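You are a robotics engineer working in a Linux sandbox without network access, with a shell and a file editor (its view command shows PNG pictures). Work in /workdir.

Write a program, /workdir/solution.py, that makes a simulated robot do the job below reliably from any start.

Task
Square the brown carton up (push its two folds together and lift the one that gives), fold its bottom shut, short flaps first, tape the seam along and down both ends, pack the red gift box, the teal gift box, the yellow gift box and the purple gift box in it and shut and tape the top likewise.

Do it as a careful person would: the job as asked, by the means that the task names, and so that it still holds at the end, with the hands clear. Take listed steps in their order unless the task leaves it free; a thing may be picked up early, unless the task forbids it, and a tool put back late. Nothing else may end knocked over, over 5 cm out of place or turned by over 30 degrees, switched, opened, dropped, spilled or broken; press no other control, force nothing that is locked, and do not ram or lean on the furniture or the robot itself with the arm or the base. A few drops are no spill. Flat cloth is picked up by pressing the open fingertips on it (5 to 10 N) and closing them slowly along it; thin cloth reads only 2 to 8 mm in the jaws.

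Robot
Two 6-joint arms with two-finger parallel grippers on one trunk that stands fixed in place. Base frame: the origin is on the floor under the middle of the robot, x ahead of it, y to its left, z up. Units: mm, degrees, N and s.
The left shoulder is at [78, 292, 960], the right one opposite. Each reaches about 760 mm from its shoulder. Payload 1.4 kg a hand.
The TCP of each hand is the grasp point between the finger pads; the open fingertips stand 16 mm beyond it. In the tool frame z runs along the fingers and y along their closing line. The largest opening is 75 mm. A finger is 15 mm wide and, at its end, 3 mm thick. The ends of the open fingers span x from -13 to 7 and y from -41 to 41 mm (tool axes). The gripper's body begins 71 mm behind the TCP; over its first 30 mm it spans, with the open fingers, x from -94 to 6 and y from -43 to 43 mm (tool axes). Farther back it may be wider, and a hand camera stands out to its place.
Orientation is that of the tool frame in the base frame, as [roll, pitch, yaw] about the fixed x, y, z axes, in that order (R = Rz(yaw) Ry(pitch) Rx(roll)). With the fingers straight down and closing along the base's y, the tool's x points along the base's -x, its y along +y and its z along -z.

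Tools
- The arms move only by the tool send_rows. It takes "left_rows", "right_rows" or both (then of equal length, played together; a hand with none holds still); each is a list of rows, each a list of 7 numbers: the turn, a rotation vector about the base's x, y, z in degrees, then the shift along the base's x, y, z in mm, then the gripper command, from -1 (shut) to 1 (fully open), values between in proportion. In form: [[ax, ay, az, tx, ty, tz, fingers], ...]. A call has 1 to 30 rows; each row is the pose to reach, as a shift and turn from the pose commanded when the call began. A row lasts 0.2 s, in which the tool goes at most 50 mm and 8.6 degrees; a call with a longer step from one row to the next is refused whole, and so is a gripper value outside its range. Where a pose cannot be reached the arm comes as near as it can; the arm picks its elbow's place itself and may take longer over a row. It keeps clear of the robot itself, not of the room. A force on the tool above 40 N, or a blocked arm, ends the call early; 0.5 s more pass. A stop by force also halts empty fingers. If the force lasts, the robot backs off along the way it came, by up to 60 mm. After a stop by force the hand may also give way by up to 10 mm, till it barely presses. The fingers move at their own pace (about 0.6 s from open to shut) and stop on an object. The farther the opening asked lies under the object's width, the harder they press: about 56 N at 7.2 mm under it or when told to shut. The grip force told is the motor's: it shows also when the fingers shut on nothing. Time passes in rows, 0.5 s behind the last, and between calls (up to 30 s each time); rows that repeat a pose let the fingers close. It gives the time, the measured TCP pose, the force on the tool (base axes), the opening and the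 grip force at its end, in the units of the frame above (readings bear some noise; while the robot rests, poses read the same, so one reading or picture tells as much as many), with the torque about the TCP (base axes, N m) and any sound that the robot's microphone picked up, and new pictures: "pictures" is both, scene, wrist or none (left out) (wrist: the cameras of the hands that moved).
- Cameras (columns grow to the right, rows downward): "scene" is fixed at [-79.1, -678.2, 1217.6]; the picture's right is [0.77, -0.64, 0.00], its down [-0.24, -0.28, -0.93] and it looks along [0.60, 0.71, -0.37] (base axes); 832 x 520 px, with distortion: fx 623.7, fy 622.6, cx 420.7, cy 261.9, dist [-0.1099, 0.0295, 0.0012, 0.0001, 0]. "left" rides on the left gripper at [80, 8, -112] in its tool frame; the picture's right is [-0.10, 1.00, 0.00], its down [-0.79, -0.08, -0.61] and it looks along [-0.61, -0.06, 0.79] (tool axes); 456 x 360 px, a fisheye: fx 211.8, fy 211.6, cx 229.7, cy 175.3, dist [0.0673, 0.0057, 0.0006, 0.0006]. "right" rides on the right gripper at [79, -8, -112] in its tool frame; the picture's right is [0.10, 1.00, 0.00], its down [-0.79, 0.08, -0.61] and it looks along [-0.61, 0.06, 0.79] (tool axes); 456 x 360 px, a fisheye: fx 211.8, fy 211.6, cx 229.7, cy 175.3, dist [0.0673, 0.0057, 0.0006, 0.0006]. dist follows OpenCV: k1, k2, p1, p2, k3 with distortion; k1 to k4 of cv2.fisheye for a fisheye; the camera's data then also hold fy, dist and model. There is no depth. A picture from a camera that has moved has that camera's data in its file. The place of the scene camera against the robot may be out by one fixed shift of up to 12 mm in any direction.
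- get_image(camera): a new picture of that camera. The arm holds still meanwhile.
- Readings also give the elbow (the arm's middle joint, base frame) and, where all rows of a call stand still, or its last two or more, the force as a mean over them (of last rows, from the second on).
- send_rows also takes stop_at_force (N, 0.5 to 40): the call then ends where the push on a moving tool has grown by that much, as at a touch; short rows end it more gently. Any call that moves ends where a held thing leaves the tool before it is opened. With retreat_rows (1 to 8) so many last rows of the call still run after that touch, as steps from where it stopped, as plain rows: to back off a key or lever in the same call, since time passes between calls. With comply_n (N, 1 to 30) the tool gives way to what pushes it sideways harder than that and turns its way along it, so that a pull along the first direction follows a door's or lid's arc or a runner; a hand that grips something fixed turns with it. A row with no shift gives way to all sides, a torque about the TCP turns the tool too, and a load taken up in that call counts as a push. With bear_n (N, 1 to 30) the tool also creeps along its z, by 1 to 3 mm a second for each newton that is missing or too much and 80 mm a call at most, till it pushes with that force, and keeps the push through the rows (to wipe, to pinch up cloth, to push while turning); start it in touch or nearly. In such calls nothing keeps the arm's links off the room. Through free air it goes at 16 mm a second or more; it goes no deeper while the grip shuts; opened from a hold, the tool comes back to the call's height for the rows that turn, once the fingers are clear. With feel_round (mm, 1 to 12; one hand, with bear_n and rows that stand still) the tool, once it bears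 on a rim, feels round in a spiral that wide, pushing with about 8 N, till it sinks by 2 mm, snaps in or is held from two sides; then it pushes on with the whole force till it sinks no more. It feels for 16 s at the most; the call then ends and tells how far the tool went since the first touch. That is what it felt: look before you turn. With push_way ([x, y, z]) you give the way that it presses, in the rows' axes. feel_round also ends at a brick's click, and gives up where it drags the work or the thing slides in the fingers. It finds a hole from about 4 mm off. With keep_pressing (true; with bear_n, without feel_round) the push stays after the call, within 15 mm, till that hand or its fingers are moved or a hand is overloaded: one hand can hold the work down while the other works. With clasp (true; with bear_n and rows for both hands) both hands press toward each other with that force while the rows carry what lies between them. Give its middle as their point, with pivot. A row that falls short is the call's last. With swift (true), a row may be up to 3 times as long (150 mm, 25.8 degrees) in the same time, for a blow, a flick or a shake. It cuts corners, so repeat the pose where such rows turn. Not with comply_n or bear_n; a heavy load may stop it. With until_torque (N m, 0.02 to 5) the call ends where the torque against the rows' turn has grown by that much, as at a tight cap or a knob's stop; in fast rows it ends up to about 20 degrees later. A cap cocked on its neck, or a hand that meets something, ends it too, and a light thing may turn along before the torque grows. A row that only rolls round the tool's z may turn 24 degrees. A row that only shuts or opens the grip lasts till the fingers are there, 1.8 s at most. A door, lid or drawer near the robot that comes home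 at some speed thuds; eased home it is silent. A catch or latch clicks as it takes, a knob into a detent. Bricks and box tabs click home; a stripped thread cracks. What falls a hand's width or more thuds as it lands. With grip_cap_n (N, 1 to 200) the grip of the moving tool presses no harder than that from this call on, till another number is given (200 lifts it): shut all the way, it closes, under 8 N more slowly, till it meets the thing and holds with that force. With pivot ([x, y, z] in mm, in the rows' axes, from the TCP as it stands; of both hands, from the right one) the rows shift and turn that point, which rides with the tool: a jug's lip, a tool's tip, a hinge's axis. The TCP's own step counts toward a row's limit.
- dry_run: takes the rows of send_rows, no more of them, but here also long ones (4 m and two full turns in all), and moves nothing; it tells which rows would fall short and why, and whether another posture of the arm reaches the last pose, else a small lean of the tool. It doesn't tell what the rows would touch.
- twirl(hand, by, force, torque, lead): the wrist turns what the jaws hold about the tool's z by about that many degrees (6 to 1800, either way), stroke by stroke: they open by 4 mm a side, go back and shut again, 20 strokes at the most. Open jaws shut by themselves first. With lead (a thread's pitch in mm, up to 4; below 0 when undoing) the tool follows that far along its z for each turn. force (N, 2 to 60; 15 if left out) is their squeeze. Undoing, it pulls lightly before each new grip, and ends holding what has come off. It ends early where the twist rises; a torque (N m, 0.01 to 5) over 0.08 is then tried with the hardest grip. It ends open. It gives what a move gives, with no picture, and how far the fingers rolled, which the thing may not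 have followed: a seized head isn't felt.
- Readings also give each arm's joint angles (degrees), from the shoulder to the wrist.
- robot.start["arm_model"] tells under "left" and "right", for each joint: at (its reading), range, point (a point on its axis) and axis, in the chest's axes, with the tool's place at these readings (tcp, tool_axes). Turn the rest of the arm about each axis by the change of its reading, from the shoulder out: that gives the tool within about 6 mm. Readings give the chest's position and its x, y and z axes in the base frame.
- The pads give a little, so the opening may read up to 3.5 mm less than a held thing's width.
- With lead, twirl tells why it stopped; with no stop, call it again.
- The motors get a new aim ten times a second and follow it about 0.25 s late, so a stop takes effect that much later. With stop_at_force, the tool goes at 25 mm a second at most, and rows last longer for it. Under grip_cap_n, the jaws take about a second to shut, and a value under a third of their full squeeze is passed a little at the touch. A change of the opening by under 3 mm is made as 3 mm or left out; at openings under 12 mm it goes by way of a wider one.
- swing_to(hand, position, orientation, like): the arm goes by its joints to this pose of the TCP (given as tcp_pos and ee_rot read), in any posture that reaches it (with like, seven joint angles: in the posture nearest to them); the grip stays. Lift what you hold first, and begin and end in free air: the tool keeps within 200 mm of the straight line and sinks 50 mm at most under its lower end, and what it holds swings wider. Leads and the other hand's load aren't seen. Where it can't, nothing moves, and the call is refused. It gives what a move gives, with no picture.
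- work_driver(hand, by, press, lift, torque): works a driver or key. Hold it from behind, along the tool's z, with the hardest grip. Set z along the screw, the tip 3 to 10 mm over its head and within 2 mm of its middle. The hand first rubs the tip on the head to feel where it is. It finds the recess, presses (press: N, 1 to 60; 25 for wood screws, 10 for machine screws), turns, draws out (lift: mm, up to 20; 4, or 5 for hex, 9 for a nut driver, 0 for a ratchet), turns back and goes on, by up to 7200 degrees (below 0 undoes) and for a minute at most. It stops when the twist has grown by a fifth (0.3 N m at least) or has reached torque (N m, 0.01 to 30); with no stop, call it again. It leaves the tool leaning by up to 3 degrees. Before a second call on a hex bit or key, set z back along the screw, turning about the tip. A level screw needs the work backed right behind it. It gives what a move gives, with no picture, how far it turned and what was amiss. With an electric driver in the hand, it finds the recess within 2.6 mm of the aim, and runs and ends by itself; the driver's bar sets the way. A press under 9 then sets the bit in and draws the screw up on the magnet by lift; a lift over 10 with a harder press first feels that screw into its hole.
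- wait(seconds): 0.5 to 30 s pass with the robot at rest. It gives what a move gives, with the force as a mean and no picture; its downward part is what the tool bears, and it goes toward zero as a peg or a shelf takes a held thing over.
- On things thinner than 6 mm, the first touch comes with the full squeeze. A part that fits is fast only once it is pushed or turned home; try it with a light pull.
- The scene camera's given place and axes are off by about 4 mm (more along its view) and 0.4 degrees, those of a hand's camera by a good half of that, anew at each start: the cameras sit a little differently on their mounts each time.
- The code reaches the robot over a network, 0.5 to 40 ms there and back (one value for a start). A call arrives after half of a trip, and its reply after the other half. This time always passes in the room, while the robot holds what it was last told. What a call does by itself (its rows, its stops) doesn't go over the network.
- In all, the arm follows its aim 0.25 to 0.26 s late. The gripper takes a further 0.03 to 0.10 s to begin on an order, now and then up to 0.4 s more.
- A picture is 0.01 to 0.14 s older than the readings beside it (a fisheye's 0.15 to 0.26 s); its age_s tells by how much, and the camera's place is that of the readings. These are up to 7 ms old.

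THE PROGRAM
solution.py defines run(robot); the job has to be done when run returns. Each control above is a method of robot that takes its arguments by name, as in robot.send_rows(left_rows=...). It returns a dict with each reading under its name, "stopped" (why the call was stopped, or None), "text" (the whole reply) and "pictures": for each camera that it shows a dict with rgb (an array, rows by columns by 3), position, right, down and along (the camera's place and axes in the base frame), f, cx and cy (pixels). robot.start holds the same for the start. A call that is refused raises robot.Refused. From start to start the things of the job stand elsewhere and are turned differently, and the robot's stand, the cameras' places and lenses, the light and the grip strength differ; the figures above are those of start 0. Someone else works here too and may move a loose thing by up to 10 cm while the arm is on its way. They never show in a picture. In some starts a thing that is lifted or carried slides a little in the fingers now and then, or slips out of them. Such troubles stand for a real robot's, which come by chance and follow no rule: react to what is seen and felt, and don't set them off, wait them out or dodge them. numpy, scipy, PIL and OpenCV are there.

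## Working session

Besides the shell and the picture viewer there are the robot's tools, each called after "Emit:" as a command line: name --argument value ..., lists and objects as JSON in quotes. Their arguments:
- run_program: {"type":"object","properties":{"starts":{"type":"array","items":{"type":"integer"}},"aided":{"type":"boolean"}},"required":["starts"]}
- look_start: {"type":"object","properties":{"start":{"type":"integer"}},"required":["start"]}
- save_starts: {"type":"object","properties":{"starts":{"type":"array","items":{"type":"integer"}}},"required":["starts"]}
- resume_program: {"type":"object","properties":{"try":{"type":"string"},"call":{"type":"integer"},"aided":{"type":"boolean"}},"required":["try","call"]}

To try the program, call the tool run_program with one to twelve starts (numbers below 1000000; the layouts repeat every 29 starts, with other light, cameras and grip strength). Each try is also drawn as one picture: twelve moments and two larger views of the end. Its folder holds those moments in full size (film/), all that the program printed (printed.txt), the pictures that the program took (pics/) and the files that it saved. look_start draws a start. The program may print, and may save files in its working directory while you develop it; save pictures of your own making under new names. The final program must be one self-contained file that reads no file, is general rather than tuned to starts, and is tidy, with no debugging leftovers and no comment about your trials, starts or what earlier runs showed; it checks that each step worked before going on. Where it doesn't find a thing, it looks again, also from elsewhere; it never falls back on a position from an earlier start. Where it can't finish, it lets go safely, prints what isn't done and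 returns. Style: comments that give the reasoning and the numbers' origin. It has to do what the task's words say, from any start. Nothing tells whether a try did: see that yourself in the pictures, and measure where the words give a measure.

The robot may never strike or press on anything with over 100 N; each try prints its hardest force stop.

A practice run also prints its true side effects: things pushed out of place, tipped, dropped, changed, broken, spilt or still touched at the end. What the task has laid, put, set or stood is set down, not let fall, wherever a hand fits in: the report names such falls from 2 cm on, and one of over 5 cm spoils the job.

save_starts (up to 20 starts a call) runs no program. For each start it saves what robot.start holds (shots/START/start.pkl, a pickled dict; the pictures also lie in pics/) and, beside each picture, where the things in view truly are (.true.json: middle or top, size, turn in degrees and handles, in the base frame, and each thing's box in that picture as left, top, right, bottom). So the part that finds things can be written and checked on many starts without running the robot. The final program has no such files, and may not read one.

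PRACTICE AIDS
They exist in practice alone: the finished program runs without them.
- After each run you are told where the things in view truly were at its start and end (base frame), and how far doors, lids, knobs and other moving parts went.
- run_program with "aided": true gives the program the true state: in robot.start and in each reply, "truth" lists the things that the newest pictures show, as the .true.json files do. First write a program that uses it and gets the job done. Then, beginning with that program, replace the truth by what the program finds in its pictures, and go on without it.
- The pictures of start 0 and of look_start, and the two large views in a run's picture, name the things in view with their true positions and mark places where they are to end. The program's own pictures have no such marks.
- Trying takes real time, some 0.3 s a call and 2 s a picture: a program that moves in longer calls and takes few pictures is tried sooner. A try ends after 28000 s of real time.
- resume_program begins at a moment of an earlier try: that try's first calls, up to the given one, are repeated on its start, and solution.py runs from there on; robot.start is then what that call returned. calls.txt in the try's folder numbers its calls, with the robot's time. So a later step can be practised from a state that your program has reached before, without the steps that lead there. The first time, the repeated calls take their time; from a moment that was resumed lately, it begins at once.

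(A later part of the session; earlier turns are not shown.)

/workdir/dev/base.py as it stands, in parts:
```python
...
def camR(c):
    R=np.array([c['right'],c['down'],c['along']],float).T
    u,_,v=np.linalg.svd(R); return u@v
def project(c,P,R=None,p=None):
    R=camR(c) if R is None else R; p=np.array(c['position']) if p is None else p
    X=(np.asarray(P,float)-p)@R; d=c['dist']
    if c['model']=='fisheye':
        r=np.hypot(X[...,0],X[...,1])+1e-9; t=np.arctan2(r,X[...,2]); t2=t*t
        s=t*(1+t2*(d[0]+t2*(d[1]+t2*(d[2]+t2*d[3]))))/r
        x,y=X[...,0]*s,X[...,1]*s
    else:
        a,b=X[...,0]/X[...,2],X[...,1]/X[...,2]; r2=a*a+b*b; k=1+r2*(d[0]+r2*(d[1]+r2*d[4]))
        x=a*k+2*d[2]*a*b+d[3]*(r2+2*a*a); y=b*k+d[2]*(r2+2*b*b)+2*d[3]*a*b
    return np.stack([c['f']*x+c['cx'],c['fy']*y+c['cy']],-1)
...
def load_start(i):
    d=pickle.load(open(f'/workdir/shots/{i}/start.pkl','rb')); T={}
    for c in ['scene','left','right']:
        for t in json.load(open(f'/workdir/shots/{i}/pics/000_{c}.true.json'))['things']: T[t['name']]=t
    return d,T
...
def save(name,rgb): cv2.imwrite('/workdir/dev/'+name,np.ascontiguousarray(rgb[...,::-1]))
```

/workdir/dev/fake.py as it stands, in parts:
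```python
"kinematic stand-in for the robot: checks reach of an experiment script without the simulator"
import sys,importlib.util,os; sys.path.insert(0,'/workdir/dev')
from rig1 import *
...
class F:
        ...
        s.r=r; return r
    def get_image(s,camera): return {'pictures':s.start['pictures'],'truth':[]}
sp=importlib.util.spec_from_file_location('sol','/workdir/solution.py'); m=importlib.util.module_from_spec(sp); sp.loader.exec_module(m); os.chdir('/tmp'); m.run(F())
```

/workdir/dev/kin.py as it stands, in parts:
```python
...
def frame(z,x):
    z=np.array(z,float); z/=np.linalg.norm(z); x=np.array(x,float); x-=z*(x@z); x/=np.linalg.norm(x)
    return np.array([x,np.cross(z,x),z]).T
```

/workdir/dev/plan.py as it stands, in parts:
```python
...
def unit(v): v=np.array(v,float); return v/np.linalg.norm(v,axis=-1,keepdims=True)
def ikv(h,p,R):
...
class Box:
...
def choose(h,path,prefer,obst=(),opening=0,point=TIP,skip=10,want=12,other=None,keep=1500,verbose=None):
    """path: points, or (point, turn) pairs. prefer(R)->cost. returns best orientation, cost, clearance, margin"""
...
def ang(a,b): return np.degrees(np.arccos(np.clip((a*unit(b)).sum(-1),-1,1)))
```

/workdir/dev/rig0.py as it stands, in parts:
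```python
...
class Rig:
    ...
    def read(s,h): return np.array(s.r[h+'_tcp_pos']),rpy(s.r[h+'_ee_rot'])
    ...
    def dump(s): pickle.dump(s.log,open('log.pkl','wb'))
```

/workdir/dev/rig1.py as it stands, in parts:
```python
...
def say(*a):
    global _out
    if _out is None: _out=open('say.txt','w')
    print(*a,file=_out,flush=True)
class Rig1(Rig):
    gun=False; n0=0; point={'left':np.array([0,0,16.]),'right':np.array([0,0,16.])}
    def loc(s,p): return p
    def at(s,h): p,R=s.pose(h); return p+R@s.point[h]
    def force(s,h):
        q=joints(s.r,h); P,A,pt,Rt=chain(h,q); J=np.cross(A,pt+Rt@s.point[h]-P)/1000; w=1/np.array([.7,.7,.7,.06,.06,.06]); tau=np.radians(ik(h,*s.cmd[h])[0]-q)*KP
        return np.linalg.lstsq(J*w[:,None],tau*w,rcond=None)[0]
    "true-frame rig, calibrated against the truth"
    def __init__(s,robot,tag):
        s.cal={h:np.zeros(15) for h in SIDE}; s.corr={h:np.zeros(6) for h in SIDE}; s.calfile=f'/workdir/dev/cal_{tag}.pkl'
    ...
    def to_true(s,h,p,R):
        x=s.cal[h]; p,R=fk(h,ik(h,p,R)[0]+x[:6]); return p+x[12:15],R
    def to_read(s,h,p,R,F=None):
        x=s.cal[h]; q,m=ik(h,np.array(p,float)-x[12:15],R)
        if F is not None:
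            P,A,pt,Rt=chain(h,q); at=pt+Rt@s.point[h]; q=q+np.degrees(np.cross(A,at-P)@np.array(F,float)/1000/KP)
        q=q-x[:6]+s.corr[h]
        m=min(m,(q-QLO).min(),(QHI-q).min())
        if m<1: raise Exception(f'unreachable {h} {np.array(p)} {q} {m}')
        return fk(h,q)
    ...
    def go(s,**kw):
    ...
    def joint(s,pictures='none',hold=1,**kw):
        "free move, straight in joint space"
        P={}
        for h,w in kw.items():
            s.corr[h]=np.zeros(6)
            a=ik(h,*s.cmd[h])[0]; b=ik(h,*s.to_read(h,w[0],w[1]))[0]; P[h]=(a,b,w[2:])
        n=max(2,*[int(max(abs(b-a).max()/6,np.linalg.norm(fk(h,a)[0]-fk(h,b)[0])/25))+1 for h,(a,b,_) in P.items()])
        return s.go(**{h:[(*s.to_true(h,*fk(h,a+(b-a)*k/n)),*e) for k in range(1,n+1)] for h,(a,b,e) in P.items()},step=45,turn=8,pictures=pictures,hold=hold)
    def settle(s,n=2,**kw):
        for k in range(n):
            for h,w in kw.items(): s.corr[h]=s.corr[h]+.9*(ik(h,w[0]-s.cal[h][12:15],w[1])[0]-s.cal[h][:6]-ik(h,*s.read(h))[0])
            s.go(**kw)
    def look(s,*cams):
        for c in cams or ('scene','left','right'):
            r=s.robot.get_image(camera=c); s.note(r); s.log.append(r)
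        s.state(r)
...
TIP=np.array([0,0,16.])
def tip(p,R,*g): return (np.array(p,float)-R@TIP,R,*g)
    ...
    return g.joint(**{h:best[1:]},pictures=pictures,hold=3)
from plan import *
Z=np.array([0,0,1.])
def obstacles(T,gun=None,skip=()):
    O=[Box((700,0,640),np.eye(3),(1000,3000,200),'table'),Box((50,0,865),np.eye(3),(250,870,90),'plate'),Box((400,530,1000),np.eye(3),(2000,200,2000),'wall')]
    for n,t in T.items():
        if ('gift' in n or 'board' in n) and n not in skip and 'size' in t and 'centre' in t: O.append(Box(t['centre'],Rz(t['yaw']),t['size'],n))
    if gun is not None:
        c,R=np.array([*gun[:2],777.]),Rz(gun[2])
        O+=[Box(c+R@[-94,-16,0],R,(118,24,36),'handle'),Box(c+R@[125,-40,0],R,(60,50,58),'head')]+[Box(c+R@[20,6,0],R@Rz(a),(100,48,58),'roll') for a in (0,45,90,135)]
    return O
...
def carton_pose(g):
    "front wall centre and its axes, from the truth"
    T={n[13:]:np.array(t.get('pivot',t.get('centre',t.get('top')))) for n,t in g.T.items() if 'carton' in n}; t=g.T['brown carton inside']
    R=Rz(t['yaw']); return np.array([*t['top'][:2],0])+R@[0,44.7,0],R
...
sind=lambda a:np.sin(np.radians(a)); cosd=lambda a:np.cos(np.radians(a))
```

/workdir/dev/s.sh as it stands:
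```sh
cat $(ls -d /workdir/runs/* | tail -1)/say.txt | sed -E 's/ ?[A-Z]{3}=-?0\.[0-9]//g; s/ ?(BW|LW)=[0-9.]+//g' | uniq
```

```bash
cd /workdir; cat > dev/job.py <<'EOF'
from rig1 import *
def box_pose(g):
    "centre and axes (U, V bottom->top, W front->back) from the truth"
    T={n[13:]:np.array(t.get('centre',t.get('top'))) for n,t in g.T.items() if n.startswith('brown carton')}
    P={n[13:]:np.array(t['pivot']) for n,t in g.T.items() if n.startswith('brown carton') and 'pivot' in t}
    C=(T['left wall']+T['right wall'])/2; U=unit(T['right wall']-T['left wall']); W=T['back wall']-T['']; W=unit(W-U*(W@U))
    return C,np.array([U,np.cross(W,U),W]).T
def roll(g,C,U,a,b,dest,O,N=4,sign=1):
    "a: half height now, b: half height after; tips the top away from the robot"
    F=np.cross(Z,U)*sign; T=lambda t:ex(-U*t*sign); hgt=lambda t:a*cosd(t)+b*sind(t); Rb=np.array([U,np.cross(Z,U),Z]).T
    for tm in (90,80,70,60,50):
        def centre(t):
            if t>tm: return np.r_[dest,740]+F*(b*cosd(t)*-1+a*sind(t)-a)+Z*hgt(t)
            e=np.r_[dest,740]+F*(-b*cosd(tm)+a*sind(tm)-a); f=t/tm
            return np.r_[C[:2],740]*(1-f)+e*f+Z*hgt(t)
        R={}; ok=True
        for h,s in SIDE.items():
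            path=[(centre(t)+s*U*113.5,T(min(t,tm))) for t in (0,tm/2,tm,90)]+[(centre(90)+s*U*140,T(tm)),(centre(0)+s*U*135,T(0))]
            wall=[Box(centre(45),Rb,(227,320,330))]
            R[h],*e=choose(h,path,lambda G:(ang(G[:,:,2],-s*U)-45)**2/200,O+wall,want=8); say(tm,h,(Rb.T@R[h]).T[[0,2]].round(2).tolist(),np.round(e)); ok&=e[1]>3 and e[2]>6
        if ok: break
    at=lambda t,out,dz=0,f=None:{h:tip(centre(t)+s*U*(113.5+out)+Z*dz,T(min(t,tm))@R[h],-1,*([] if f is None else [-s*U*N+f])) for h,s in SIDE.items()}
    seq=lambda L:{h:[w[h] for w in L] for h in SIDE}
    g.joint(**at(0,30,70)); g.go(**at(0,20),step=15); g.settle(1,**at(0,20)); g.go(**at(0,0),step=5); g.go(**at(0,0,0,0*Z),step=5,hold=2); g.look('scene')
    g.go(**seq([at(t,0,8,.5*Z) for t in np.linspace(0,tm/2,4)]),step=8,turn=4); g.look('scene')
    g.go(**seq([at(t,0,8,.5*Z) for t in np.linspace(tm/2,tm,4)]),step=8,turn=4); g.look('scene')
    g.go(**seq([at(t,0,0,-1*Z) for t in np.linspace(tm,90,4)]),step=5,turn=4); g.look('scene')
    g.go(**at(90,0),step=5); g.go(**at(90,25),step=8); g.look('scene')
    return at
EOF
cat > solution.py <<'EOF'
import sys; sys.path.insert(0,'/workdir/dev')
from job import *
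def run(robot):
    g=Rig1(robot,20); g.n0=45; o=np.array([487,-128.5,0]); Rc=Rz(-82); W=lambda u,v,z:o+Rc@[u,v,z]
    O=obstacles(load_start(20)[1],(460,-529,-10))
    U=Rc[:,0]; V=Rc[:,1]
    arc=lambda a,v=-35,out=0:W(110+(150+out)*cosd(a),v,743.5+(150+out)*sind(a))
    pt=np.array([0,-37.5,16]); g.point=dict(g.point,right=pt); tr=lambda p,R,*a:(p-R@pt,R,*a)
    RR=Rc@frame((-.68,.21,-.7),(-.14,-.98,-.15)); RL=Rc@frame((.13,.65,-.75),(-.98,-.05,-.21))
    def to(a0,a1,F=0,**k):
        g.go(right=[tr(arc(a,out=-8)-4*Z*cosd(a),RR,1,-F*(U*sind(a)-Z*cosd(a))) for a in np.linspace(a0,a1,max(2,int(abs(a1-a0)/8)))],step=12,hold=2,**k); g.look('right')
    o=o+U*60
    g.go(left=tip(W(15,-119,743),RL,-1,-9*Z+4*U),right=tr(arc(95,out=-8),RR,1,-1.5*U),step=8); g.look('right')
    g.go(left=tip(W(15,-119,743),RL,-1,-9*Z))
    if 'brown carton inside' in g.T: o=carton_pose(g)[0]
    to(95,135,1.5); g.r=robot.wait(seconds=10); g.log.append(g.r); to(135,70)
    g.go(left=tip(W(15,-160,780),RL,-1),step=10); g.go(left=tip(W(-150,-220,900),RL,-1),right=tip(W(230,-60,900),RR,-1)); g.point=dict(g.point,right=TIP); g.look('scene')
    if not g.T: return
    C,B=box_pose(g); say(C,B.round(2).tolist())
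    roll(g,C,unit(B[:,0]*[1,1,0]),78.5,127,C[:2],O)
    g.dump()
EOF
OMP_NUM_THREADS=1 python3 - <<'EOF'
import sys; sys.path.insert(0,'/workdir/dev')
open('/tmp/t.py','w').write('''
from job import *
def run(robot):
    g=Rig1(robot,20); O=obstacles(load_start(20)[1],(460,-529,-10)); roll(g,np.array([495,-188,818.5]),Rz(-82)[:,0],78.5,127,(495,-188),O)
''')
exec(open('/workdir/dev/fake.py').read().replace('/workdir/solution.py','/tmp/t.py'))
EOF
```

```text
90 left [[0.21, -0.7, -0.69], [0.79, 0.53, -0.3]] [ 0.  8. 15.]
90 right [[-0.67, -0.49, 0.56], [-0.61, 0.79, -0.03]] [1036.   -3.   -8.]
80 left [[0.14, -0.54, -0.83], [0.71, 0.64, -0.29]] [ 0.  9. 14.]
80 right [[-0.74, -0.41, 0.54], [-0.53, 0.84, -0.1]] [ 64. -16.   6.]
70 left [[0.2, -0.61, -0.76], [0.71, 0.63, -0.32]] [ 0.  9. 24.]
70 right [[-0.67, -0.55, -0.51], [-0.61, 0.79, -0.06]] [ 1.  7. 10.]
1 0.0 l(475,-46,888) F[ 0. -0. -0.] o0 r(515,-330,888) F[-0. -0. -0.] o0  
2 0.0 l(476,-56,818) F[ 0. -0. -0.] o0 r(514,-320,818) F[-0. -0. -0.] o0  
3 0.0 l(476,-56,819) F[0. 0. 0.] o0 r(514,-320,818) F[-0. -0. -0.] o0  
4 0.0 l(479,-76,818) F[ 0. -0. -0.] o0 r(511,-300,818) F[-0. -0. -0.] o0  
5 0.0 l(472,-94,834) F[ 0. -0. -0.] o0 r(500,-285,817) F[-0. -0. -0.] o0  
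    
7 0.0 l(454,-97,904) F[-0. -0. -0.] o0 r(479,-287,891) F[-0. -0.  0.] o0  
    
9 0.0 l(431,-96,907) F[ 0. -0. -0.] o0 r(458,-291,903) F[-0.  0.  0.] o0  
    
11 0.0 l(477,-88,870) F[0. 0. 0.] o0 r(505,-285,869) F[-0. -0.  0.] o0  
    
13 0.0 l(479,-76,867) F[ 0. -0. -0.] o0 r(511,-300,867) F[-0. -0.  0.] o0  
14 0.0 l(476,-51,867) F[ 0. -0. -0.] o0 r(514,-325,867) F[-0.  0.  0.] o0  
    
```

Emit:
resume_program --try "023_start20" --call 45 --aided true

```text
start 20: the program crashed; ended at 111 s after 0 calls; force stops 0; side effects: carton right is still touched; carton front bottom is still touched; picture: runs/025_start20/film.png
truly, at the start (base frame, mm): red gift box middle [485.0, 70.0, 786.0], turned 89.0 degrees; brown carton inside top [358.0, -156.0, 818.0], turned -84.0 degrees; teal gift box middle [492.0, 170.0, 786.0], turned 82.0 degrees; yellow gift box middle [385.0, 77.0, 786.0], turned 84.0 degrees; purple gift box middle [393.0, 177.0, 786.0], turned 91.0 degrees; brown carton left bottom flap middle [314.0, -126.0, 748.0], turned to 0.0 degrees (shut 90.0, open 0.0); brown carton front bottom flap middle [314.0, -161.0, 742.0], turned to 0.0 degrees (shut 90.0, open 0.0); brown carton left wall middle [399.0, -117.0, 748.0], turned to 2.0 degrees (shut 90.0, open 0.0); brown carton back bottom flap middle [331.0, -310.0, 751.0], turned to 0.0 degrees (shut 90.0, open 0.0); brown carton back wall middle [419.0, -301.0, 751.0], turned to 178.0 degrees (shut 90.0, open 0.0); brown carton right bottom flap middle [338.0, -345.0, 744.0], turned to -0.0 degrees (shut 90.0, open 0.0); brown carton left top flap middle [483.0, -107.0, 748.0], turned to 0.0 degrees (shut 90.0, open 0.0); brown carton front top flap middle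 [491.0, -142.0, 742.0], turned to 0.0 degrees (shut 90.0, open 0.0); brown carton right wall middle [423.0, -336.0, 744.0], turned to 2.0 degrees (shut 90.0, open 0.0); gift board middle [439.0, 123.0, 744.0], turned 86.0 degrees; brown carton back top flap middle [507.0, -291.0, 751.0], turned to 0.0 degrees (shut 90.0, open 0.0)
truly, at the end (base frame, mm): brown carton middle [489.0, -128.0, 742.0], turned -82.0 degrees; red gift box middle [485.0, 70.0, 786.0], turned 89.0 degrees; brown carton inside top [445.0, -134.0, 818.0], turned -82.0 degrees; brown carton front bottom flap middle [401.0, -139.0, 742.0], turned to -0.1 degrees (shut 90.0, open 0.0); brown carton right wall middle [503.0, -233.0, 819.0], turned to 94.4 degrees (shut 90.0, open 0.0); brown carton back wall middle [487.0, -116.0, 895.0], turned to 85.6 degrees (shut 90.0, open 0.0); brown carton right bottom flap middle [419.0, -244.0, 818.0], turned to -0.0 degrees (shut 90.0, open 0.0); brown carton back bottom flap middle [399.0, -128.0, 895.0], turned to 0.0 degrees (shut 90.0, open 0.0); brown carton left bottom flap middle [389.0, -23.0, 818.0], turned to 0.3 degrees (shut 90.0, open 0.0); brown carton right top flap middle [587.0, -222.0, 818.0], turned to -0.0 degrees (shut 90.0, open 0.0); brown carton back top flap middle [575.0, -105.0, 895.0], turned to 0.0 degrees (shut 90.0, open 0.0); brown carton left wall middle [473.0, -11.0, 818.0], turned to 94.4 degrees (shut 90.0, open 0.0); brown carton front top flap middle [577.0, -116.0, 742.0], turned to 0.0 degrees (shut 90.0, open 0.0); brown carton left top flap middle [558.0, 0.0, 818.0], turned to 0.0 degrees (shut 90.0, open 0.0); gift board middle [439.0, 123.0, 744.0], turned 86.0 degrees; carton leaflet middle [792.0, -147.0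, 873.0], turned -74.0 degrees
truly, parts that move: brown carton left bottom flap turns from 90 (shut) to 0 (open) degrees: 0 at the start, 0 to 0.4 on the way, 0.3 at the end; brown carton front bottom flap turns from 90 (shut) to 0 (open) degrees: 0 at the start, -0.1 to 0.1 on the way, -0.1 at the end; brown carton left wall turns from 90 (shut) to 0 (open) degrees: 2 at the start, 2 to 94.4 on the way, 94.4 at the end; brown carton back bottom flap turns from 90 (shut) to 0 (open) degrees: 0 at the start, 0 to 0 on the way, 0 at the end; brown carton back wall turns from 90 (shut) to 0 (open) degrees: 178 at the start, 85.6 to 178 on the way, 85.6 at the end; brown carton right bottom flap turns from 90 (shut) to 0 (open) degrees: -0 at the start, -0 to -0 on the way, -0 at the end; brown carton left top flap turns from 90 (shut) to 0 (open) degrees: 0 at the start, 0 to 0 on the way, 0 at the end; brown carton front top flap turns from 90 (shut) to 0 (open) degrees: 0 at the start, 0 to 0 on the way, 0 at the end
Traceback (most recent call last):
  File "solution.py", line 13, in run
    g.go(left=tip(W(15,-119,743),RL,-1,-9*Z+4*U),right=tr(arc(95,out=-8),RR,1,-1.5*U),step=8); g.look('right')
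    ~~~~^^^^^^^^^^^^^^^^^^^^^^^^^^^^^^^^^^^^^^^^^^^^^^^^^^^^^^^^^^^^^^^^^^^^^^^^^^^^^^^^^^^^^
  File "/workdir/dev/rig1.py", line 42, in go
    kw[h]=[(*s.to_read(h,w[0],w[1],*w[3:]),*w[2:3]) for w in v]
             ~~~~~~~~~^^^^^^^^^^^^^^^^^^^^
  File "/workdir/dev/rig1.py", line 35, in to_read
    if m<1: raise Exception(f'unreachable {h} {np.array(p)} {q} {m}')
            ^^^^^^^^^^^^^^^^^^^^^^^^^^^^^^^^^^^^^^^^^^^^^^^^^^^^^^^^^
Exception: unreachable left [ 369.02 -218.72  754.99] [ 69.91  93.1   14.66  54.08 120.56 -11.05] -15.886136577810419
```

```bash
cd /workdir; sh dev/s.sh | cut -c1-150; python3 dev/mont.py L scene 0 999 4 420
```

```text
cat: /workdir/runs/025_start20/say.txt: No such file or directory
Traceback (most recent call last):
  File "/workdir/dev/mont.py", line 14, in <module>
    cv2.imwrite('/workdir/dev/z.png',np.vstack([np.hstack(ims[k:k+cols]) for k in range(0,len(ims),cols)])); print(run,len(fs))
                                     ~~~~~~~~~^^^^^^^^^^^^^^^^^^^^^^^^^^^^^^^^^^^^^^^^^^^^^^^^^^^^^^^^^^^^
ValueError: need at least one array to concatenate
```

```bash
cd /workdir; python3 - <<'EOF'
s=open('solution.py').read()
a=s.index("    o=o+U*60"); b=s.index("    to(95,135,1.5)")
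s=s[:a]+"""    to(95,35)
    RL,*e=choose('left',[W(u,-100,z) for u in (-50,10) for z in (743,770)],lambda G:ang(G[:,:,2],Rc@(0,.9,-1))**2/100+ang(G[:,:,0],-U)**2/1000,O+[Box(W(0,0,900),Rc,(440,254,130))],want=8); say(e)
    g.go(left=[tip(W(15,-135,770),RL,-1),tip(W(-50,-100,765),RL,-1)],step=10); g.go(left=tip(W(-50,-100,743),RL,-1,-8*Z),step=6)
    o=o+U*60
    g.go(left=tip(W(-50,-100,743),RL,-1,-8*Z+4*U),right=tr(arc(35,out=-8),RR,1),step=8)
    g.go(left=tip(W(-50,-100,743),RL,-1,-9*Z)); g.look('right')
    if 'brown carton inside' in g.T: o=carton_pose(g)[0]
"""+s[b:].replace('to(95,135','to(35,135').replace('W(15,-160,780)','W(-50,-170,790)')
open('solution.py','w').write(s)
EOF
OMP_NUM_THREADS=1 python3 dev/fake.py 2>&1 | cut -c1-140 | grep -v '^ *$' | tail -3
```

```text
    if m<1: raise Exception(f'unreachable {h} {np.array(p)} {q} {m}')
            ^^^^^^^^^^^^^^^^^^^^^^^^^^^^^^^^^^^^^^^^^^^^^^^^^^^^^^^^^
Exception: unreachable right [ 486.48 -401.53  862.27] [-27.16  68.7   35.67  90.99  45.66 -31.83] -5.3283837897782576
```

```bash
cd /workdir; python3 - <<'EOF'
s=open('dev/rig1.py').read()
s=s.replace("""        x=s.cal[h]; q,m=ik(h,np.array(p,float)-x[12:15],R)
""","""        x=s.cal[h]
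        if s.easy:
            at=np.array(p,float)+R@s.point[h]; G=EASE@R; qq,mm,_=ikv(h,at-G@s.point[h]-x[12:15],G); qq=qq-x[:6]+s.corr[h]; mm=np.minimum(mm,np.minimum(qq-QLO,QHI-qq).min(-1)); k=np.argmax(mm>(4 if F is None else 8))
            if k: R=G[k]; p=at-R@s.point[h]; say('eased',h,np.linalg.norm(rv(EASE[k])).round())
        q,m=ik(h,np.array(p,float)-x[12:15],R)
""").replace("    gun=False; n0=0;","    easy=True; gun=False; n0=0;")
s=s.replace("class Rig1(Rig):","""from plan import *
_w=unit(np.random.default_rng(0).normal(size=(4000,3)))*(np.linspace(0,1,4000)**.6*30)[:,None]; EASE=Rot.from_rotvec(_w,degrees=True).as_matrix()
class Rig1(Rig):""")
s=s.replace("""        return s.go(**{h:[(*s.to_true(h,*fk(h,a+(b-a)*k/n)),*e) for k in range(1,n+1)] for h,(a,b,e) in P.items()},step=45,turn=8,pictures=pictures,hold=hold)""","""        ez,s.easy=s.easy,False
        r=s.go(**{h:[(*s.to_true(h,*fk(h,a+(b-a)*k/n)),*e) for k in range(1,n+1)] for h,(a,b,e) in P.items()},step=45,turn=8,pictures=pictures,hold=hold); s.easy=ez; return r""")
open('dev/rig1.py','w').write(s)
EOF
OMP_NUM_THREADS=1 python3 dev/fake.py 2>&1 | cut -c1-140 | grep -v '^ *$' | tail -32
```

```text
47 0.0 r(484,-357,822) F[-0.  0.  0.] o75  
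[np.float64(0.6082685894092393), np.float64(7.875787498591475), np.float64(13.496408919680789)]
50 0.0 l(381,-93,765) F[-0. -0.  0.] o0  
51 0.0 l(359,-77,700) F[-0.  0.  0.] o0  
eased right 4.0
52 0.0 l(366,-165,701) F[-0. -0. -0.] o0 r(492,-417,825) F[ 0. -0. -0.] o75  
53 0.0 l(364,-134,688) F[-0.  0.  0.] o0  
eased right 5.0
eased right 5.0
eased right 4.0
eased right 3.0
eased right 1.0
55 0.0 r(459,-199,845) F[ 0.  0. -0.] o75  
Traceback (most recent call last):
  File "/workdir/dev/fake.py", line 19, in <module>
    sp=importlib.util.spec_from_file_location('sol','/workdir/solution.py'); m=importlib.util.module_from_spec(sp); sp.loader.exec_module(m)
  File "/workdir/solution.py", line 19, in run
    to(35,135,1.5); g.r=robot.wait(seconds=10); g.log.append(g.r); to(135,70)
                        ^^^^^^^^^^
AttributeError: 'F' object has no attribute 'wait'
```

```bash
cd /workdir; sed -i 's/^    def get_image(s,camera)/    def wait(s,seconds): return s.r\n&/' dev/fake.py; OMP_NUM_THREADS=1 python3 dev/fake.py 2>&1 | cut -c1-140 | grep -v '^ *$' | tail -2
```

```text
eased right 10.0
61 0.0 l(257,-70,900) F[ 0. -0. -0.] o0 r(472,-451,874) F[ 0. -0.  0.] o0  
```

Emit:
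resume_program --try "023_start20" --call 45 --aided true

```text
start 20: the program crashed; ended at 150 s after 13 calls; force stops 0; side effects: none; picture: runs/026_start20/film.png
truly, at the start (base frame, mm): red gift box middle [485.0, 70.0, 786.0], turned 89.0 degrees; brown carton inside top [358.0, -156.0, 818.0], turned -84.0 degrees; teal gift box middle [492.0, 170.0, 786.0], turned 82.0 degrees; yellow gift box middle [385.0, 77.0, 786.0], turned 84.0 degrees; purple gift box middle [393.0, 177.0, 786.0], turned 91.0 degrees; brown carton left bottom flap middle [314.0, -126.0, 748.0], turned to 0.0 degrees (shut 90.0, open 0.0); brown carton front bottom flap middle [314.0, -161.0, 742.0], turned to 0.0 degrees (shut 90.0, open 0.0); brown carton left wall middle [399.0, -117.0, 748.0], turned to 2.0 degrees (shut 90.0, open 0.0); brown carton back bottom flap middle [331.0, -310.0, 751.0], turned to 0.0 degrees (shut 90.0, open 0.0); brown carton back wall middle [419.0, -301.0, 751.0], turned to 178.0 degrees (shut 90.0, open 0.0); brown carton right bottom flap middle [338.0, -345.0, 744.0], turned to -0.0 degrees (shut 90.0, open 0.0); brown carton left top flap middle [483.0, -107.0, 748.0], turned to 0.0 degrees (shut 90.0, open 0.0); brown carton front top flap middle [491.0, -142.0, 742.0], turned to 0.0 degrees (shut 90.0, open 0.0); brown carton right wall middle [423.0, -336.0, 744.0], turned to 2.0 degrees (shut 90.0, open 0.0); gift board middle [439.0, 123.0, 744.0], turned 86.0 degrees; brown carton back top flap middle [507.0, -291.0, 751.0], turned to 0.0 degrees (shut 90.0, open 0.0)
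truly, at the end (base frame, mm): brown carton middle [480.0, -52.0, 742.0], turned -90.0 degrees; red gift box middle [484.0, 116.0, 786.0], turned 89.0 degrees; brown carton inside top [436.0, -52.0, 818.0], turned -90.0 degrees; teal gift box middle [485.0, 209.0, 786.0], turned 85.0 degrees; yellow gift box middle [385.0, 117.0, 786.0], turned 90.0 degrees; purple gift box middle [385.0, 211.0, 786.0], turned 94.0 degrees; brown carton front bottom flap middle [391.0, -52.0, 743.0], turned to 1.3 degrees (shut 90.0, open 0.0); brown carton right bottom flap middle [395.0, -209.0, 802.0], turned to -0.0 degrees (shut 90.0, open 0.0); brown carton right wall middle [480.0, -209.0, 802.0], turned to 52.8 degrees (shut 90.0, open 0.0); brown carton back wall middle [480.0, -143.0, 865.0], turned to 127.2 degrees (shut 90.0, open 0.0); brown carton back bottom flap middle [391.0, -143.0, 865.0], turned to 0.0 degrees (shut 90.0, open 0.0); brown carton left bottom flap middle [395.0, 14.0, 804.0], turned to 0.4 degrees (shut 90.0, open 0.0); brown carton right top flap middle [565.0, -209.0, 802.0], turned to -0.0 degrees (shut 90.0, open 0.0); brown carton back top flap middle [569.0, -143.0, 865.0], turned to 0.0 degrees (shut 90.0, open 0.0); brown carton left wall middle [480.0, 14.0, 805.0], turned to 52.8 degrees (shut 90.0, open 0.0); brown carton front top flap middle [569.0, -52.0, 742.0], turned to 0.6 degrees (shut 90.0, open 0.0)
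truly, parts that move: brown carton left bottom flap turns from 90 (shut) to 0 (open) degrees: 0 at the start, 0 to 0.4 on the way, 0.4 at the end; brown carton front bottom flap turns from 90 (shut) to 0 (open) degrees: 0 at the start, -0.1 to 3.8 on the way, 1.3 at the end; brown carton left wall turns from 90 (shut) to 0 (open) degrees: 2 at the start, 2 to 105.8 on the way, 52.8 at the end; brown carton back bottom flap turns from 90 (shut) to 0 (open) degrees: 0 at the start, 0 to 0 on the way, 0 at the end; brown carton back wall turns from 90 (shut) to 0 (open) degrees: 178 at the start, 74.2 to 178 on the way, 127.2 at the end; brown carton right bottom flap turns from 90 (shut) to 0 (open) degrees: -0 at the start, -0 to -0 on the way, -0 at the end; brown carton left top flap turns from 90 (shut) to 0 (open) degrees: 0 at the start, 0 to 0 on the way, 0 at the end; brown carton front top flap turns from 90 (shut) to 0 (open) degrees: 0 at the start, 0 to 0.6 on the way, 0.6 at the end
Traceback (most recent call last):
  File "solution.py", line 20, in run
    g.go(left=tip(W(-50,-170,790),RL,-1),step=10); g.go(left=tip(W(-150,-220,900),RL,-1),right=tip(W(230,-60,900),RR,-1)); g.point=dict(g.point,right=TIP); g.look('scene')
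    ~~~~^^^^^^^^^^^^^^^^^^^^^^^^^^^^^^^^^^^^^^^^^
  File "/workdir/dev/rig1.py", line 49, in go
    r=s.move(**kw)
  File "/workdir/dev/rig0.py", line 32, in move
    if 'out of reach' in k: s.dump(); raise Exception(k+r[k])
                                      ^^^^^^^^^^^^^^^^^^^^^^^
Exception: left hand out of reach, approached as far as the arm canrow 10 (row 10: the arm would meet the robot's body; short by 12.0 mm and 1.0 degrees)
```

```bash
cd /workdir; sh dev/s.sh | grep -v eased | cut -c1-150; python3 dev/mont.py L scene 0 999 4 420
```

```text
46 115.6 r(477,-346,828) F[ 0.5 -1.5 -0.3] o75  
    RW=40.6 [ 489 -128  742]y-82.0t0
[np.float64(0.6082685894092393), np.float64(7.875787498591475), np.float64(13.496408919680789)]
48 119.4 l(356,-126,743) F[5.2 1.9 1. ] o0  
49 122.5 l(356,-124,739) F[ 11.1  -1.1 -12.7] o0  
50 125.5 l(354,-128,740) F[ 14.3 -12.6 -17.1] o0 r(488,-405,832) F[ 0.5 -1.7 -0.8] o75  
51 126.6 l(355,-127,740) F[ 15.2  -9.1 -17.9] o0  
    RW=37.4 [ 488 -127  742]y-83.0t0
53 133.2 r(452,-134,854) F[ 0.5  0.6 -2.9] o75  
    FBF=3.8 RW=105.7 [ 792 -147  873]y-74.0t0 [474 -55 752]y-91.0t5
56 147.6 r(469,-278,881) F[ 0.3 -1.7 -0.1] o75  
    FBF=1.3 RW=55.6 [478 -54 747]y-90.0t3Traceback (most recent call last):
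  File "/workdir/dev/mont.py", line 14, in <module>
    cv2.imwrite('/workdir/dev/z.png',np.vstack([np.hstack(ims[k:k+cols]) for k in range(0,len(ims),cols)])); print(run,len(fs))
                                     ~~~~~~~~~^^^^^^^^^^^^^^^^^^^^^^^^^^^^^^^^^^^^^^^^^^^^^^^^^^^^^^^^^^^^
    return _nx.concatenate(arrs, 0, dtype=dtype, casting=casting)
           ~~~~~~~~~~~~~~~^^^^^^^^^^^^^^^^^^^^^^^^^^^^^^^^^^^^^^^
ValueError: need at least one array to concatenate
```

```bash
cd /workdir/dev; cat > ov.py <<'EOF'
from base import *
ims=[]
for i in range(29):
    d,T=load_start(i); c=d['pictures']['scene']
    P=np.stack(np.broadcast_arrays(np.arange(900,200,-4.)[:,None],np.arange(400,-760,-4.)[None,:],0),-1).astype(float)
    P[...,2]=755; X=(P-c['position'])@camR(c); uv=project(c,P).astype(np.float32); uv[(X[...,2]<=0)|(np.hypot(X[...,0],X[...,1])>X[...,2]*1.1)]=-9
    im=cv2.remap(c['rgb'],uv[...,0],uv[...,1],cv2.INTER_AREA); cv2.putText(im,str(i),(3,15),0,.5,(0,255,0),2)
    for x in (400,600): cv2.line(im,(0,(900-x)//4),(8,(900-x)//4),(255,255,0),1)
    for y in (0,-200,-400,-600): cv2.line(im,((400-y)//4,165),((400-y)//4,175),(255,255,0),1)
    ims.append(im)
ims.append(ims[0]*0); save('z.png',np.vstack([np.hstack(ims[k:k+5]) for k in range(0,30,5)]))
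EOF
python3 ov.py
```

```text
(no output)
```

View /workdir/dev/z.png

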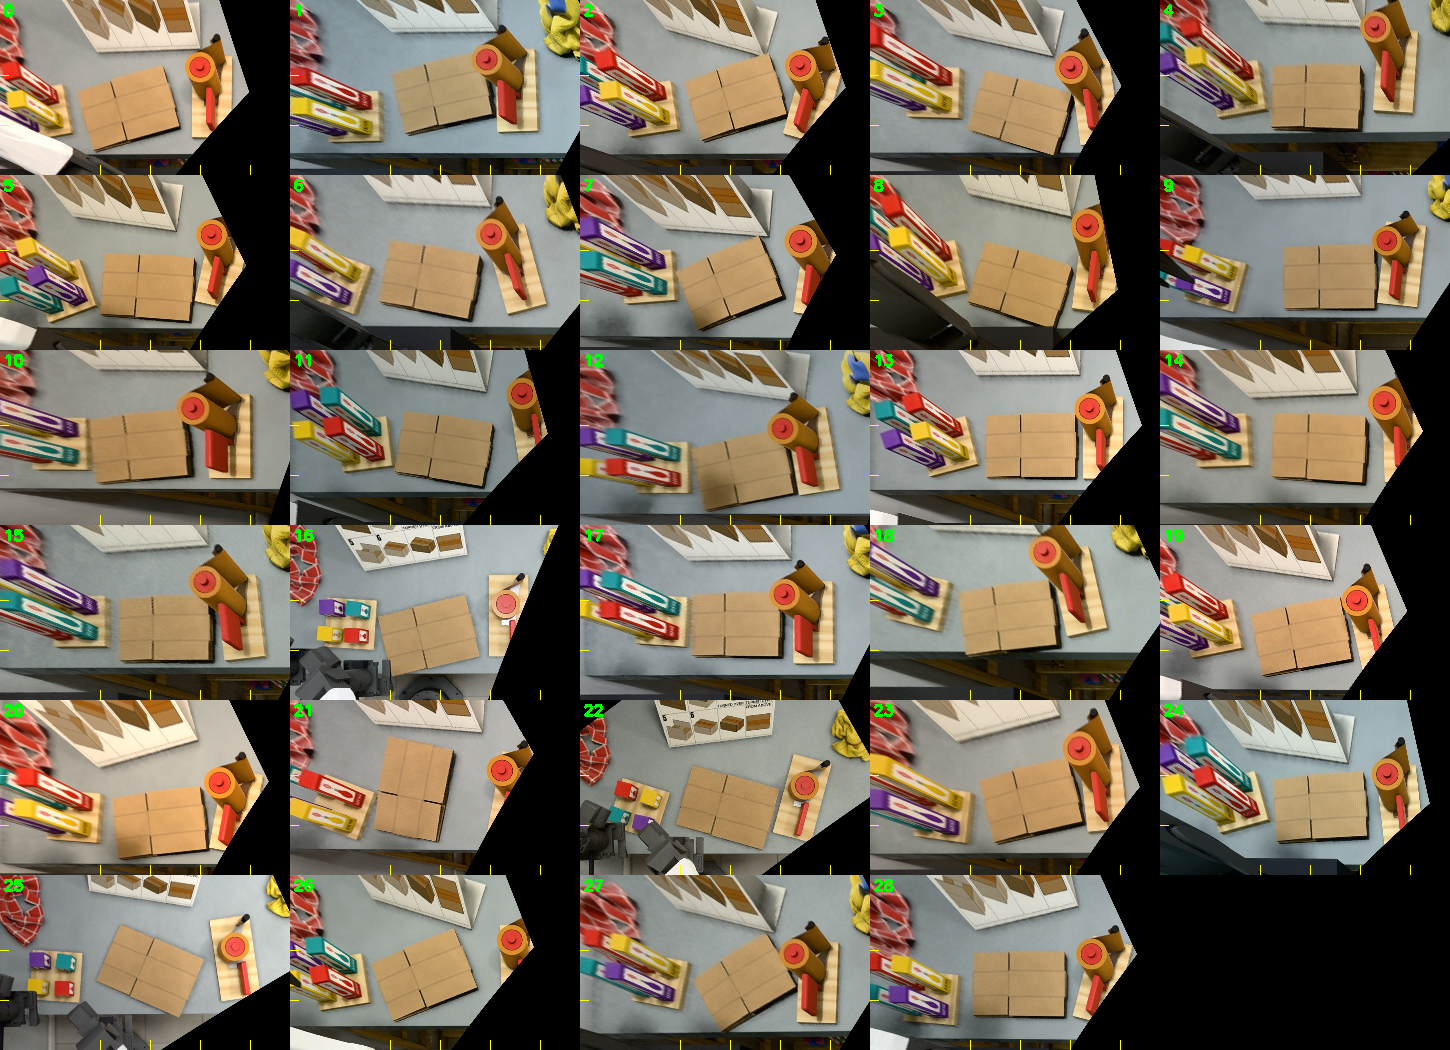

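```bash
cd /workdir
cat > solution.py <<'EOF'
import sys; sys.path.insert(0,'/workdir/dev')
from job import *
def run(robot):
    g=Rig1(robot,20); g.n0=27; o=np.array([484.26,-129.78,0]); Rc=Rz(-82); W=lambda u,v,z:o+Rc@[u,v,z]
    O=obstacles(load_start(20)[1],(460,-529,-10))
    U=Rc[:,0]; V=Rc[:,1]; g.loc=lambda p:Rc.T@(p-o)
    arc=lambda a,v=-35,out=0:W(110+(150+out)*cosd(a),v,743.5+(150+out)*sind(a))
    pt=np.array([0,-37.5,16]); g.point=dict(g.point,right=pt); tr=lambda p,R,*a:(p-R@pt,R,*a)
    R0=frame(Rc@(-.65,.2,-1),-V); R1=Rc@frame((-.68,.21,-.7),(-.14,-.98,-.15)); RR=lambda a:ex(rv(R1@R0.T)*np.clip((a-15)/45,0,1))@R0
    sweep=[Box(W(40,0,830),Rc,(540,254,130))]
    RL,*e=choose('left',[W(0,-125,743),W(60,-125,743),W(0,-140,790)],lambda G:ang(G[:,:,2],Rc@(0,.7,-1))**2/100+ang(G[:,:,0],-U)**2/1000,O+sweep,want=8); say((Rc.T@RL).T.round(2).tolist(),e)
    def to(a0,a1,F=0,**k):
        g.go(right=[tr(arc(a,out=-8)-4*Z*cosd(a),RR(a),1,-F*(U*sind(a)-Z*cosd(a))) for a in np.linspace(a0,a1,max(2,int(abs(a1-a0)/8)))],step=7,hold=2,**k); g.look('right')
    g.joint(left=tip(W(0,-140,810),RL,-1),right=tr(W(270,-35,820),R0,1))
    A=dict(left=tip(W(0,-140,770),RL,-1),right=tr(W(270,-35,800),R0,1)); g.go(**A,step=15); g.settle(1,**A)
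    g.go(left=tip(W(0,-140,750),RL,-1),right=tr(W(270,-35,741),R0,1),step=10,hold=2)
    g.go(left=tip(W(0,-119,750),RL,-1),step=4)
    g.go(left=tip(W(0,-119,743),RL,-1,-3*Z),step=3)
    g.go(left=tip(W(0,-119,743),RL,-1,-9*Z),step=5)
    g.go(right=tr(W(252,-35,740),R0,1,-3*U),step=4)
    to(0,90,1.5)
    o=o+U*60
    g.go(left=tip(W(0,-119,743),RL,-1,-9*Z+5*U),right=tr(arc(90,out=-8),RR(90),1,-1*U),step=8)
    g.go(left=tip(W(0,-119,743),RL,-1,-9*Z)); g.look('right')
    if 'brown carton inside' in g.T: o=carton_pose(g)[0]
    to(90,135,1.5); g.r=robot.wait(seconds=10); g.log.append(g.r); to(135,70)
    g.go(left=tip(W(0,-125,743),RL,-1),step=10);g.go(left=tip(W(0,-150,790),RL,-1),step=10); g.joint(left=tip(W(-170,-160,920),RL,-1),right=tr(W(230,-60,900),RR(70),-1)); g.point=dict(g.point,right=TIP); g.look('scene'); g.loc=lambda p:p
    if not g.T: return
    C,B=box_pose(g); say(C,B.round(2).tolist())
    roll(g,C,unit(B[:,0]*[1,1,0]),78.5,127,C[:2],O)
    g.dump()
EOF
OMP_NUM_THREADS=1 python3 dev/fake.py 2>&1 | cut -c1-140 | grep -v '^ *$' | (head -1; tail -2)
```

```text
[[-0.93, -0.0, -0.36], [-0.24, 0.76, 0.6], [0.27, 0.65, -0.71]] [np.float64(3.690769122621946), np.float64(7.379691738805697), np.float64(12
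```

Emit:
resume_program --try "023_start20" --call 27 --aided true

```text
start 20: the program ran to its end; ended at 174 s after 40 calls; force stops 0; side effects: none; picture: runs/027_start20/film.png
truly, at the start (base frame, mm): red gift box middle [485.0, 70.0, 786.0], turned 89.0 degrees; brown carton inside top [358.0, -156.0, 818.0], turned -84.0 degrees; teal gift box middle [492.0, 170.0, 786.0], turned 82.0 degrees; yellow gift box middle [385.0, 77.0, 786.0], turned 84.0 degrees; purple gift box middle [393.0, 177.0, 786.0], turned 91.0 degrees; brown carton left bottom flap middle [314.0, -126.0, 748.0], turned to 0.0 degrees (shut 90.0, open 0.0); brown carton front bottom flap middle [314.0, -161.0, 742.0], turned to 0.0 degrees (shut 90.0, open 0.0); brown carton left wall middle [399.0, -117.0, 748.0], turned to 2.0 degrees (shut 90.0, open 0.0); brown carton back bottom flap middle [331.0, -310.0, 751.0], turned to 0.0 degrees (shut 90.0, open 0.0); brown carton back wall middle [419.0, -301.0, 751.0], turned to 178.0 degrees (shut 90.0, open 0.0); brown carton right bottom flap middle [338.0, -345.0, 744.0], turned to -0.0 degrees (shut 90.0, open 0.0); brown carton left top flap middle [483.0, -107.0, 748.0], turned to 0.0 degrees (shut 90.0, open 0.0); brown carton front top flap middle [491.0, -142.0, 742.0], turned to 0.0 degrees (shut 90.0, open 0.0); brown carton right wall middle [423.0, -336.0, 744.0], turned to 2.0 degrees (shut 90.0, open 0.0); gift board middle [439.0, 123.0, 744.0], turned 86.0 degrees; brown carton back top flap middle [507.0, -291.0, 751.0], turned to 0.0 degrees (shut 90.0, open 0.0)
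truly, at the end (base frame, mm): brown carton middle [503.0, -70.0, 742.0], turned -90.0 degrees; red gift box middle [490.0, 90.0, 786.0], turned 94.0 degrees; brown carton inside top [458.0, -70.0, 818.0], turned -90.0 degrees; teal gift box middle [488.0, 190.0, 786.0], turned 86.0 degrees; yellow gift box middle [392.0, 89.0, 786.0], turned 89.0 degrees; purple gift box middle [390.0, 188.0, 786.0], turned 97.0 degrees; brown carton left wall middle [503.0, -32.0, 766.0], turned to 16.0 degrees (shut 90.0, open 0.0); brown carton back wall middle [504.0, -214.0, 787.0], turned to 164.0 degrees (shut 90.0, open 0.0); brown carton right wall middle [504.0, -253.0, 763.0], turned to 16.0 degrees (shut 90.0, open 0.0); brown carton left bottom flap middle [418.0, -32.0, 766.0], turned to 0.1 degrees (shut 90.0, open 0.0); brown carton left top flap middle [588.0, -31.0, 766.0], turned to 0.0 degrees (shut 90.0, open 0.0); brown carton right top flap middle [589.0, -252.0, 763.0], turned to -0.0 degrees (shut 90.0, open 0.0); brown carton back top flap middle [593.0, -214.0, 787.0], turned to 0.0 degrees (shut 90.0, open 0.0); brown carton right bottom flap middle [419.0, -253.0, 763.0], turned to -0.0 degrees (shut 90.0, open 0.0); brown carton back bottom flap middle [415.0, -215.0, 787.0], turned to 0.0 degrees (shut 90.0, open 0.0); brown carton front bottom flap middle [414.0, -71.0, 742.0], turned to 0.3 degrees (shut 90.0, open 0.0)
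truly, parts that move: brown carton left bottom flap turns from 90 (shut) to 0 (open) degrees: 0 at the start, 0 to 0.1 on the way, 0.1 at the end; brown carton front bottom flap turns from 90 (shut) to 0 (open) degrees: 0 at the start, -0.1 to 0.3 on the way, 0.3 at the end; brown carton left wall turns from 90 (shut) to 0 (open) degrees: 2 at the start, 2 to 89.4 on the way, 16 at the end; brown carton back bottom flap turns from 90 (shut) to 0 (open) degrees: 0 at the start, 0 to 0 on the way, 0 at the end; brown carton back wall turns from 90 (shut) to 0 (open) degrees: 178 at the start, 90.6 to 178 on the way, 164 at the end; brown carton right bottom flap turns from 90 (shut) to 0 (open) degrees: -0 at the start, -0 to -0 on the way, -0 at the end; brown carton left top flap turns from 90 (shut) to 0 (open) degrees: 0 at the start, 0 to 0 on the way, 0 at the end; brown carton front top flap turns from 90 (shut) to 0 (open) degrees: 0 at the start, 0 to 0.1 on the way, 0.1 at the end
```

```bash
cd /workdir; sh dev/s.sh | grep -v eased | cut -c1-150; python3 dev/mont.py L scene 0 999 4 420
```

```text
[[-0.93, -0.0, -0.36], [-0.24, 0.76, 0.6], [0.27, 0.65, -0.71]] [np.float64(3.690769122621946), np.float64(7.379691738805697), np.float64(12.316277664
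28 82.6 l(2,-139,819) F[ 2.7 -0.5 -1.3] o0 r(267,-33,826) F[ 0.   0.  -1.5] o75  
29 83.9 l(3,-137,780) F[ 2.6 -0.5 -1.4] o0 r(267,-34,806) F[ 0.1  0.2 -1.9] o75  
30 84.8 l(-1,-139,771) F[ 2.1 -0.2 -0.9] o0 r(269,-34,801) F[ 0.  -0.1 -2. ] o75  
31 86.9 l(-1,-141,751) F[ 2.4 -0.  -1.3] o0 r(269,-35,746) F[ 0.   0.3 -3.1] o75  
32 88.8 l(-1,-123,750) F[ 2.5 -0.3 -1.9] o0  
33 91.3 l(-1,-123,748) F[ 4.2 -0.8 -6.5] o0  
34 93.9 l(1,-124,746) F[  3.1  -0.  -11.7] o0  
35 96.4 r(257,-34,746) F[-0.5  3.3 -4. ] o75  
37 106.5 r(114,-32,882) F[-0.5  1.9 -0.4] o75  
    RW=89.4 [ 487 -129  742]y-82.0t0
39 109.8 l(-2,-126,744) F[  2.9  -5.  -11.2] o0 r(105,-36,885) F[-0.3  0.4 -0.4] o75  
40 111.0 l(-5,-123,743) F[  1.6   0.1 -10.8] o0  
    RW=33.0 [496 -99 742]y-86.0t0
43 118.6 r(7,-35,847) F[-0.3  0.1 -1.8] o75  
    RW=33.0 [496 -99 742]y-86.0t0
47 136.4 r(158,-35,874) F[-0.2 -0.  -0.8] o75  
    RW=33.0 [496 -99 742]y-86.0t0
49 138.9 l(14,-130,746) F[ 2.4  1.  -1.6] o0  
50 140.8 l(-1,-151,784) F[0.5 0.1 0.5] o0  
51 143.4 l(-164,-160,927) F[ 3.6 -0.8 -3.1] o0 r(226,-59,906) F[-0.2 -0.2 -1.1] o0  
    RW=33.0 [496 -99 742]y-86.0t0
[ 500.  -161.5  784.5] [[0.07, 1.0, 0.0], [-1.0, 0.07, -0.01], [-0.01, 0.0, 1.0]]
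90 left [[0.51, -0.72, -0.47], [0.7, 0.67, -0.26]] [8. 1. 6.]
90 right [[-0.69, -0.65, 0.33], [-0.69, 0.72, -0.02]] [1013.    7.   -2.]
80 left [[0.44, -0.73, -0.52], [0.7, 0.64, -0.31]] [ 2.  5. 10.]
80 right [[-0.67, -0.61, 0.42], [-0.69, 0.72, -0.07]] [2. 9. 7.]
53 154.8 l(490,-19,895) F[ 1.3 -2.7 -0.4] o0 r(512,-302,893) F[-2.8 -1.4 -3.5] o0  
54 156.5 l(491,-28,826) F[ 2.8 -3.9 -1.6] o0 r(512,-298,829) F[-1.8  1.2 -6.7] o0  
55 157.4 l(491,-27,818) F[ 2.4 -3.3 -1.4] o0 r(511,-297,819) F[-2.6  1.7 -7. ] o0  
56 159.2 l(493,-49,821) F[ 2.7 -3.4 -1.9] o0 r(509,-275,818) F[-1.6  1.4 -6.2] o0  
57 161.1 l(484,-65,828) F[ 0.4 -1.4 -0.2] o0 r(505,-266,817) F[-2.8  2.5 -8.9] o0  
    RW=14.7 [504 -70 742]y-89.0t0
59 164.9 l(479,-70,906) F[ 0.  -1.3 -0.6] o0 r(486,-256,898) F[-5.8 -1.4 -0.5] o0  
    RW=16.0 [503 -70 742]y-90.0t0
61 168.2 l(467,-67,896) F[-0.7 -0.4 -0. ] o0 r(477,-256,907) F[-1.3  0.7 -0. ] o0  
    RW=16.0 [503 -70 742]y-90.0t0
63 171.0 l(489,-65,868) F[ 0.6 -1.1 -0.4] o0 r(497,-255,879) F[-1.3  0.6  0.2] o0  
    RW=16.0 [503 -70 742]y-90.0t0
65 172.3 l(493,-51,868) F[-0.8 -0.5 -0.5] o0 r(501,-264,877) F[-1.  -0.8  0.6] o0  
66 173.9 l(492,-27,862) F[-0.2  0.1  0.1] o0 r(505,-288,879) F[-1.1 -0.5  0.6] o0  
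    RW=16.0 [503 -70 742]y-90.0t0
/workdir/runs/027_start20 6
```

```bash
cd /workdir; python3 - <<'EOF'
s=open('solution.py').read()
a=s.index("    RL,*e=choose"); b=s.index("    def to(")
s=s[:a]+"    RL=Rc@frame((.27,.65,-.71),(-.93,0,-.36))\n"+s[b:]
a=s.index("    g.joint(left=tip(W(0,-140,810)"); b=s.index("    to(90,135,1.5)")
s=s[:a]+"""    to(90,102,1.5); to(102,30)
    g.go(left=tip(W(0,-125,743),RL,-1),step=10); g.go(left=tip(W(0,-130,768),RL,-1),step=10); g.go(left=tip(W(0,-85,763),RL,-1),step=10); g.go(left=tip(W(0,-85,743),RL,-1,-8*Z),step=6)
    o=o+U*60
    g.go(left=tip(W(0,-85,743),RL,-1,-8*Z+4*U),right=tr(arc(30,out=-8),RR(30),1),step=8)
    g.go(left=tip(W(0,-85,743),RL,-1,-9*Z)); g.look('right')
    if 'brown carton inside' in g.T: o2,Rc=carton_pose(g); say(o2-o); o=o2; U=Rc[:,0]
"""+s[b:].replace('to(90,135','to(30,135').replace('g.go(left=tip(W(0,-125,743),RL,-1),step=10);','g.go(left=[tip(W(0,-85,743),RL,-1),tip(W(0,-85,770),RL,-1)],step=10);')
s=s.replace('g.n0=27; o=np.array([484.26,-129.78,0])','g.n0=37; o=np.array([487,-129,0])')
open('solution.py','w').write(s)
EOF
OMP_NUM_THREADS=1 python3 dev/fake.py 2>&1 | cut -c1-140 | grep -v '^ *$' | tail -2
```

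```text
eased right 9.0
61 0.0 l(-170,-160,920) F[-0.  0. -0.] o0 r(230,-60,900) F[0. 0. 0.] o0  
```

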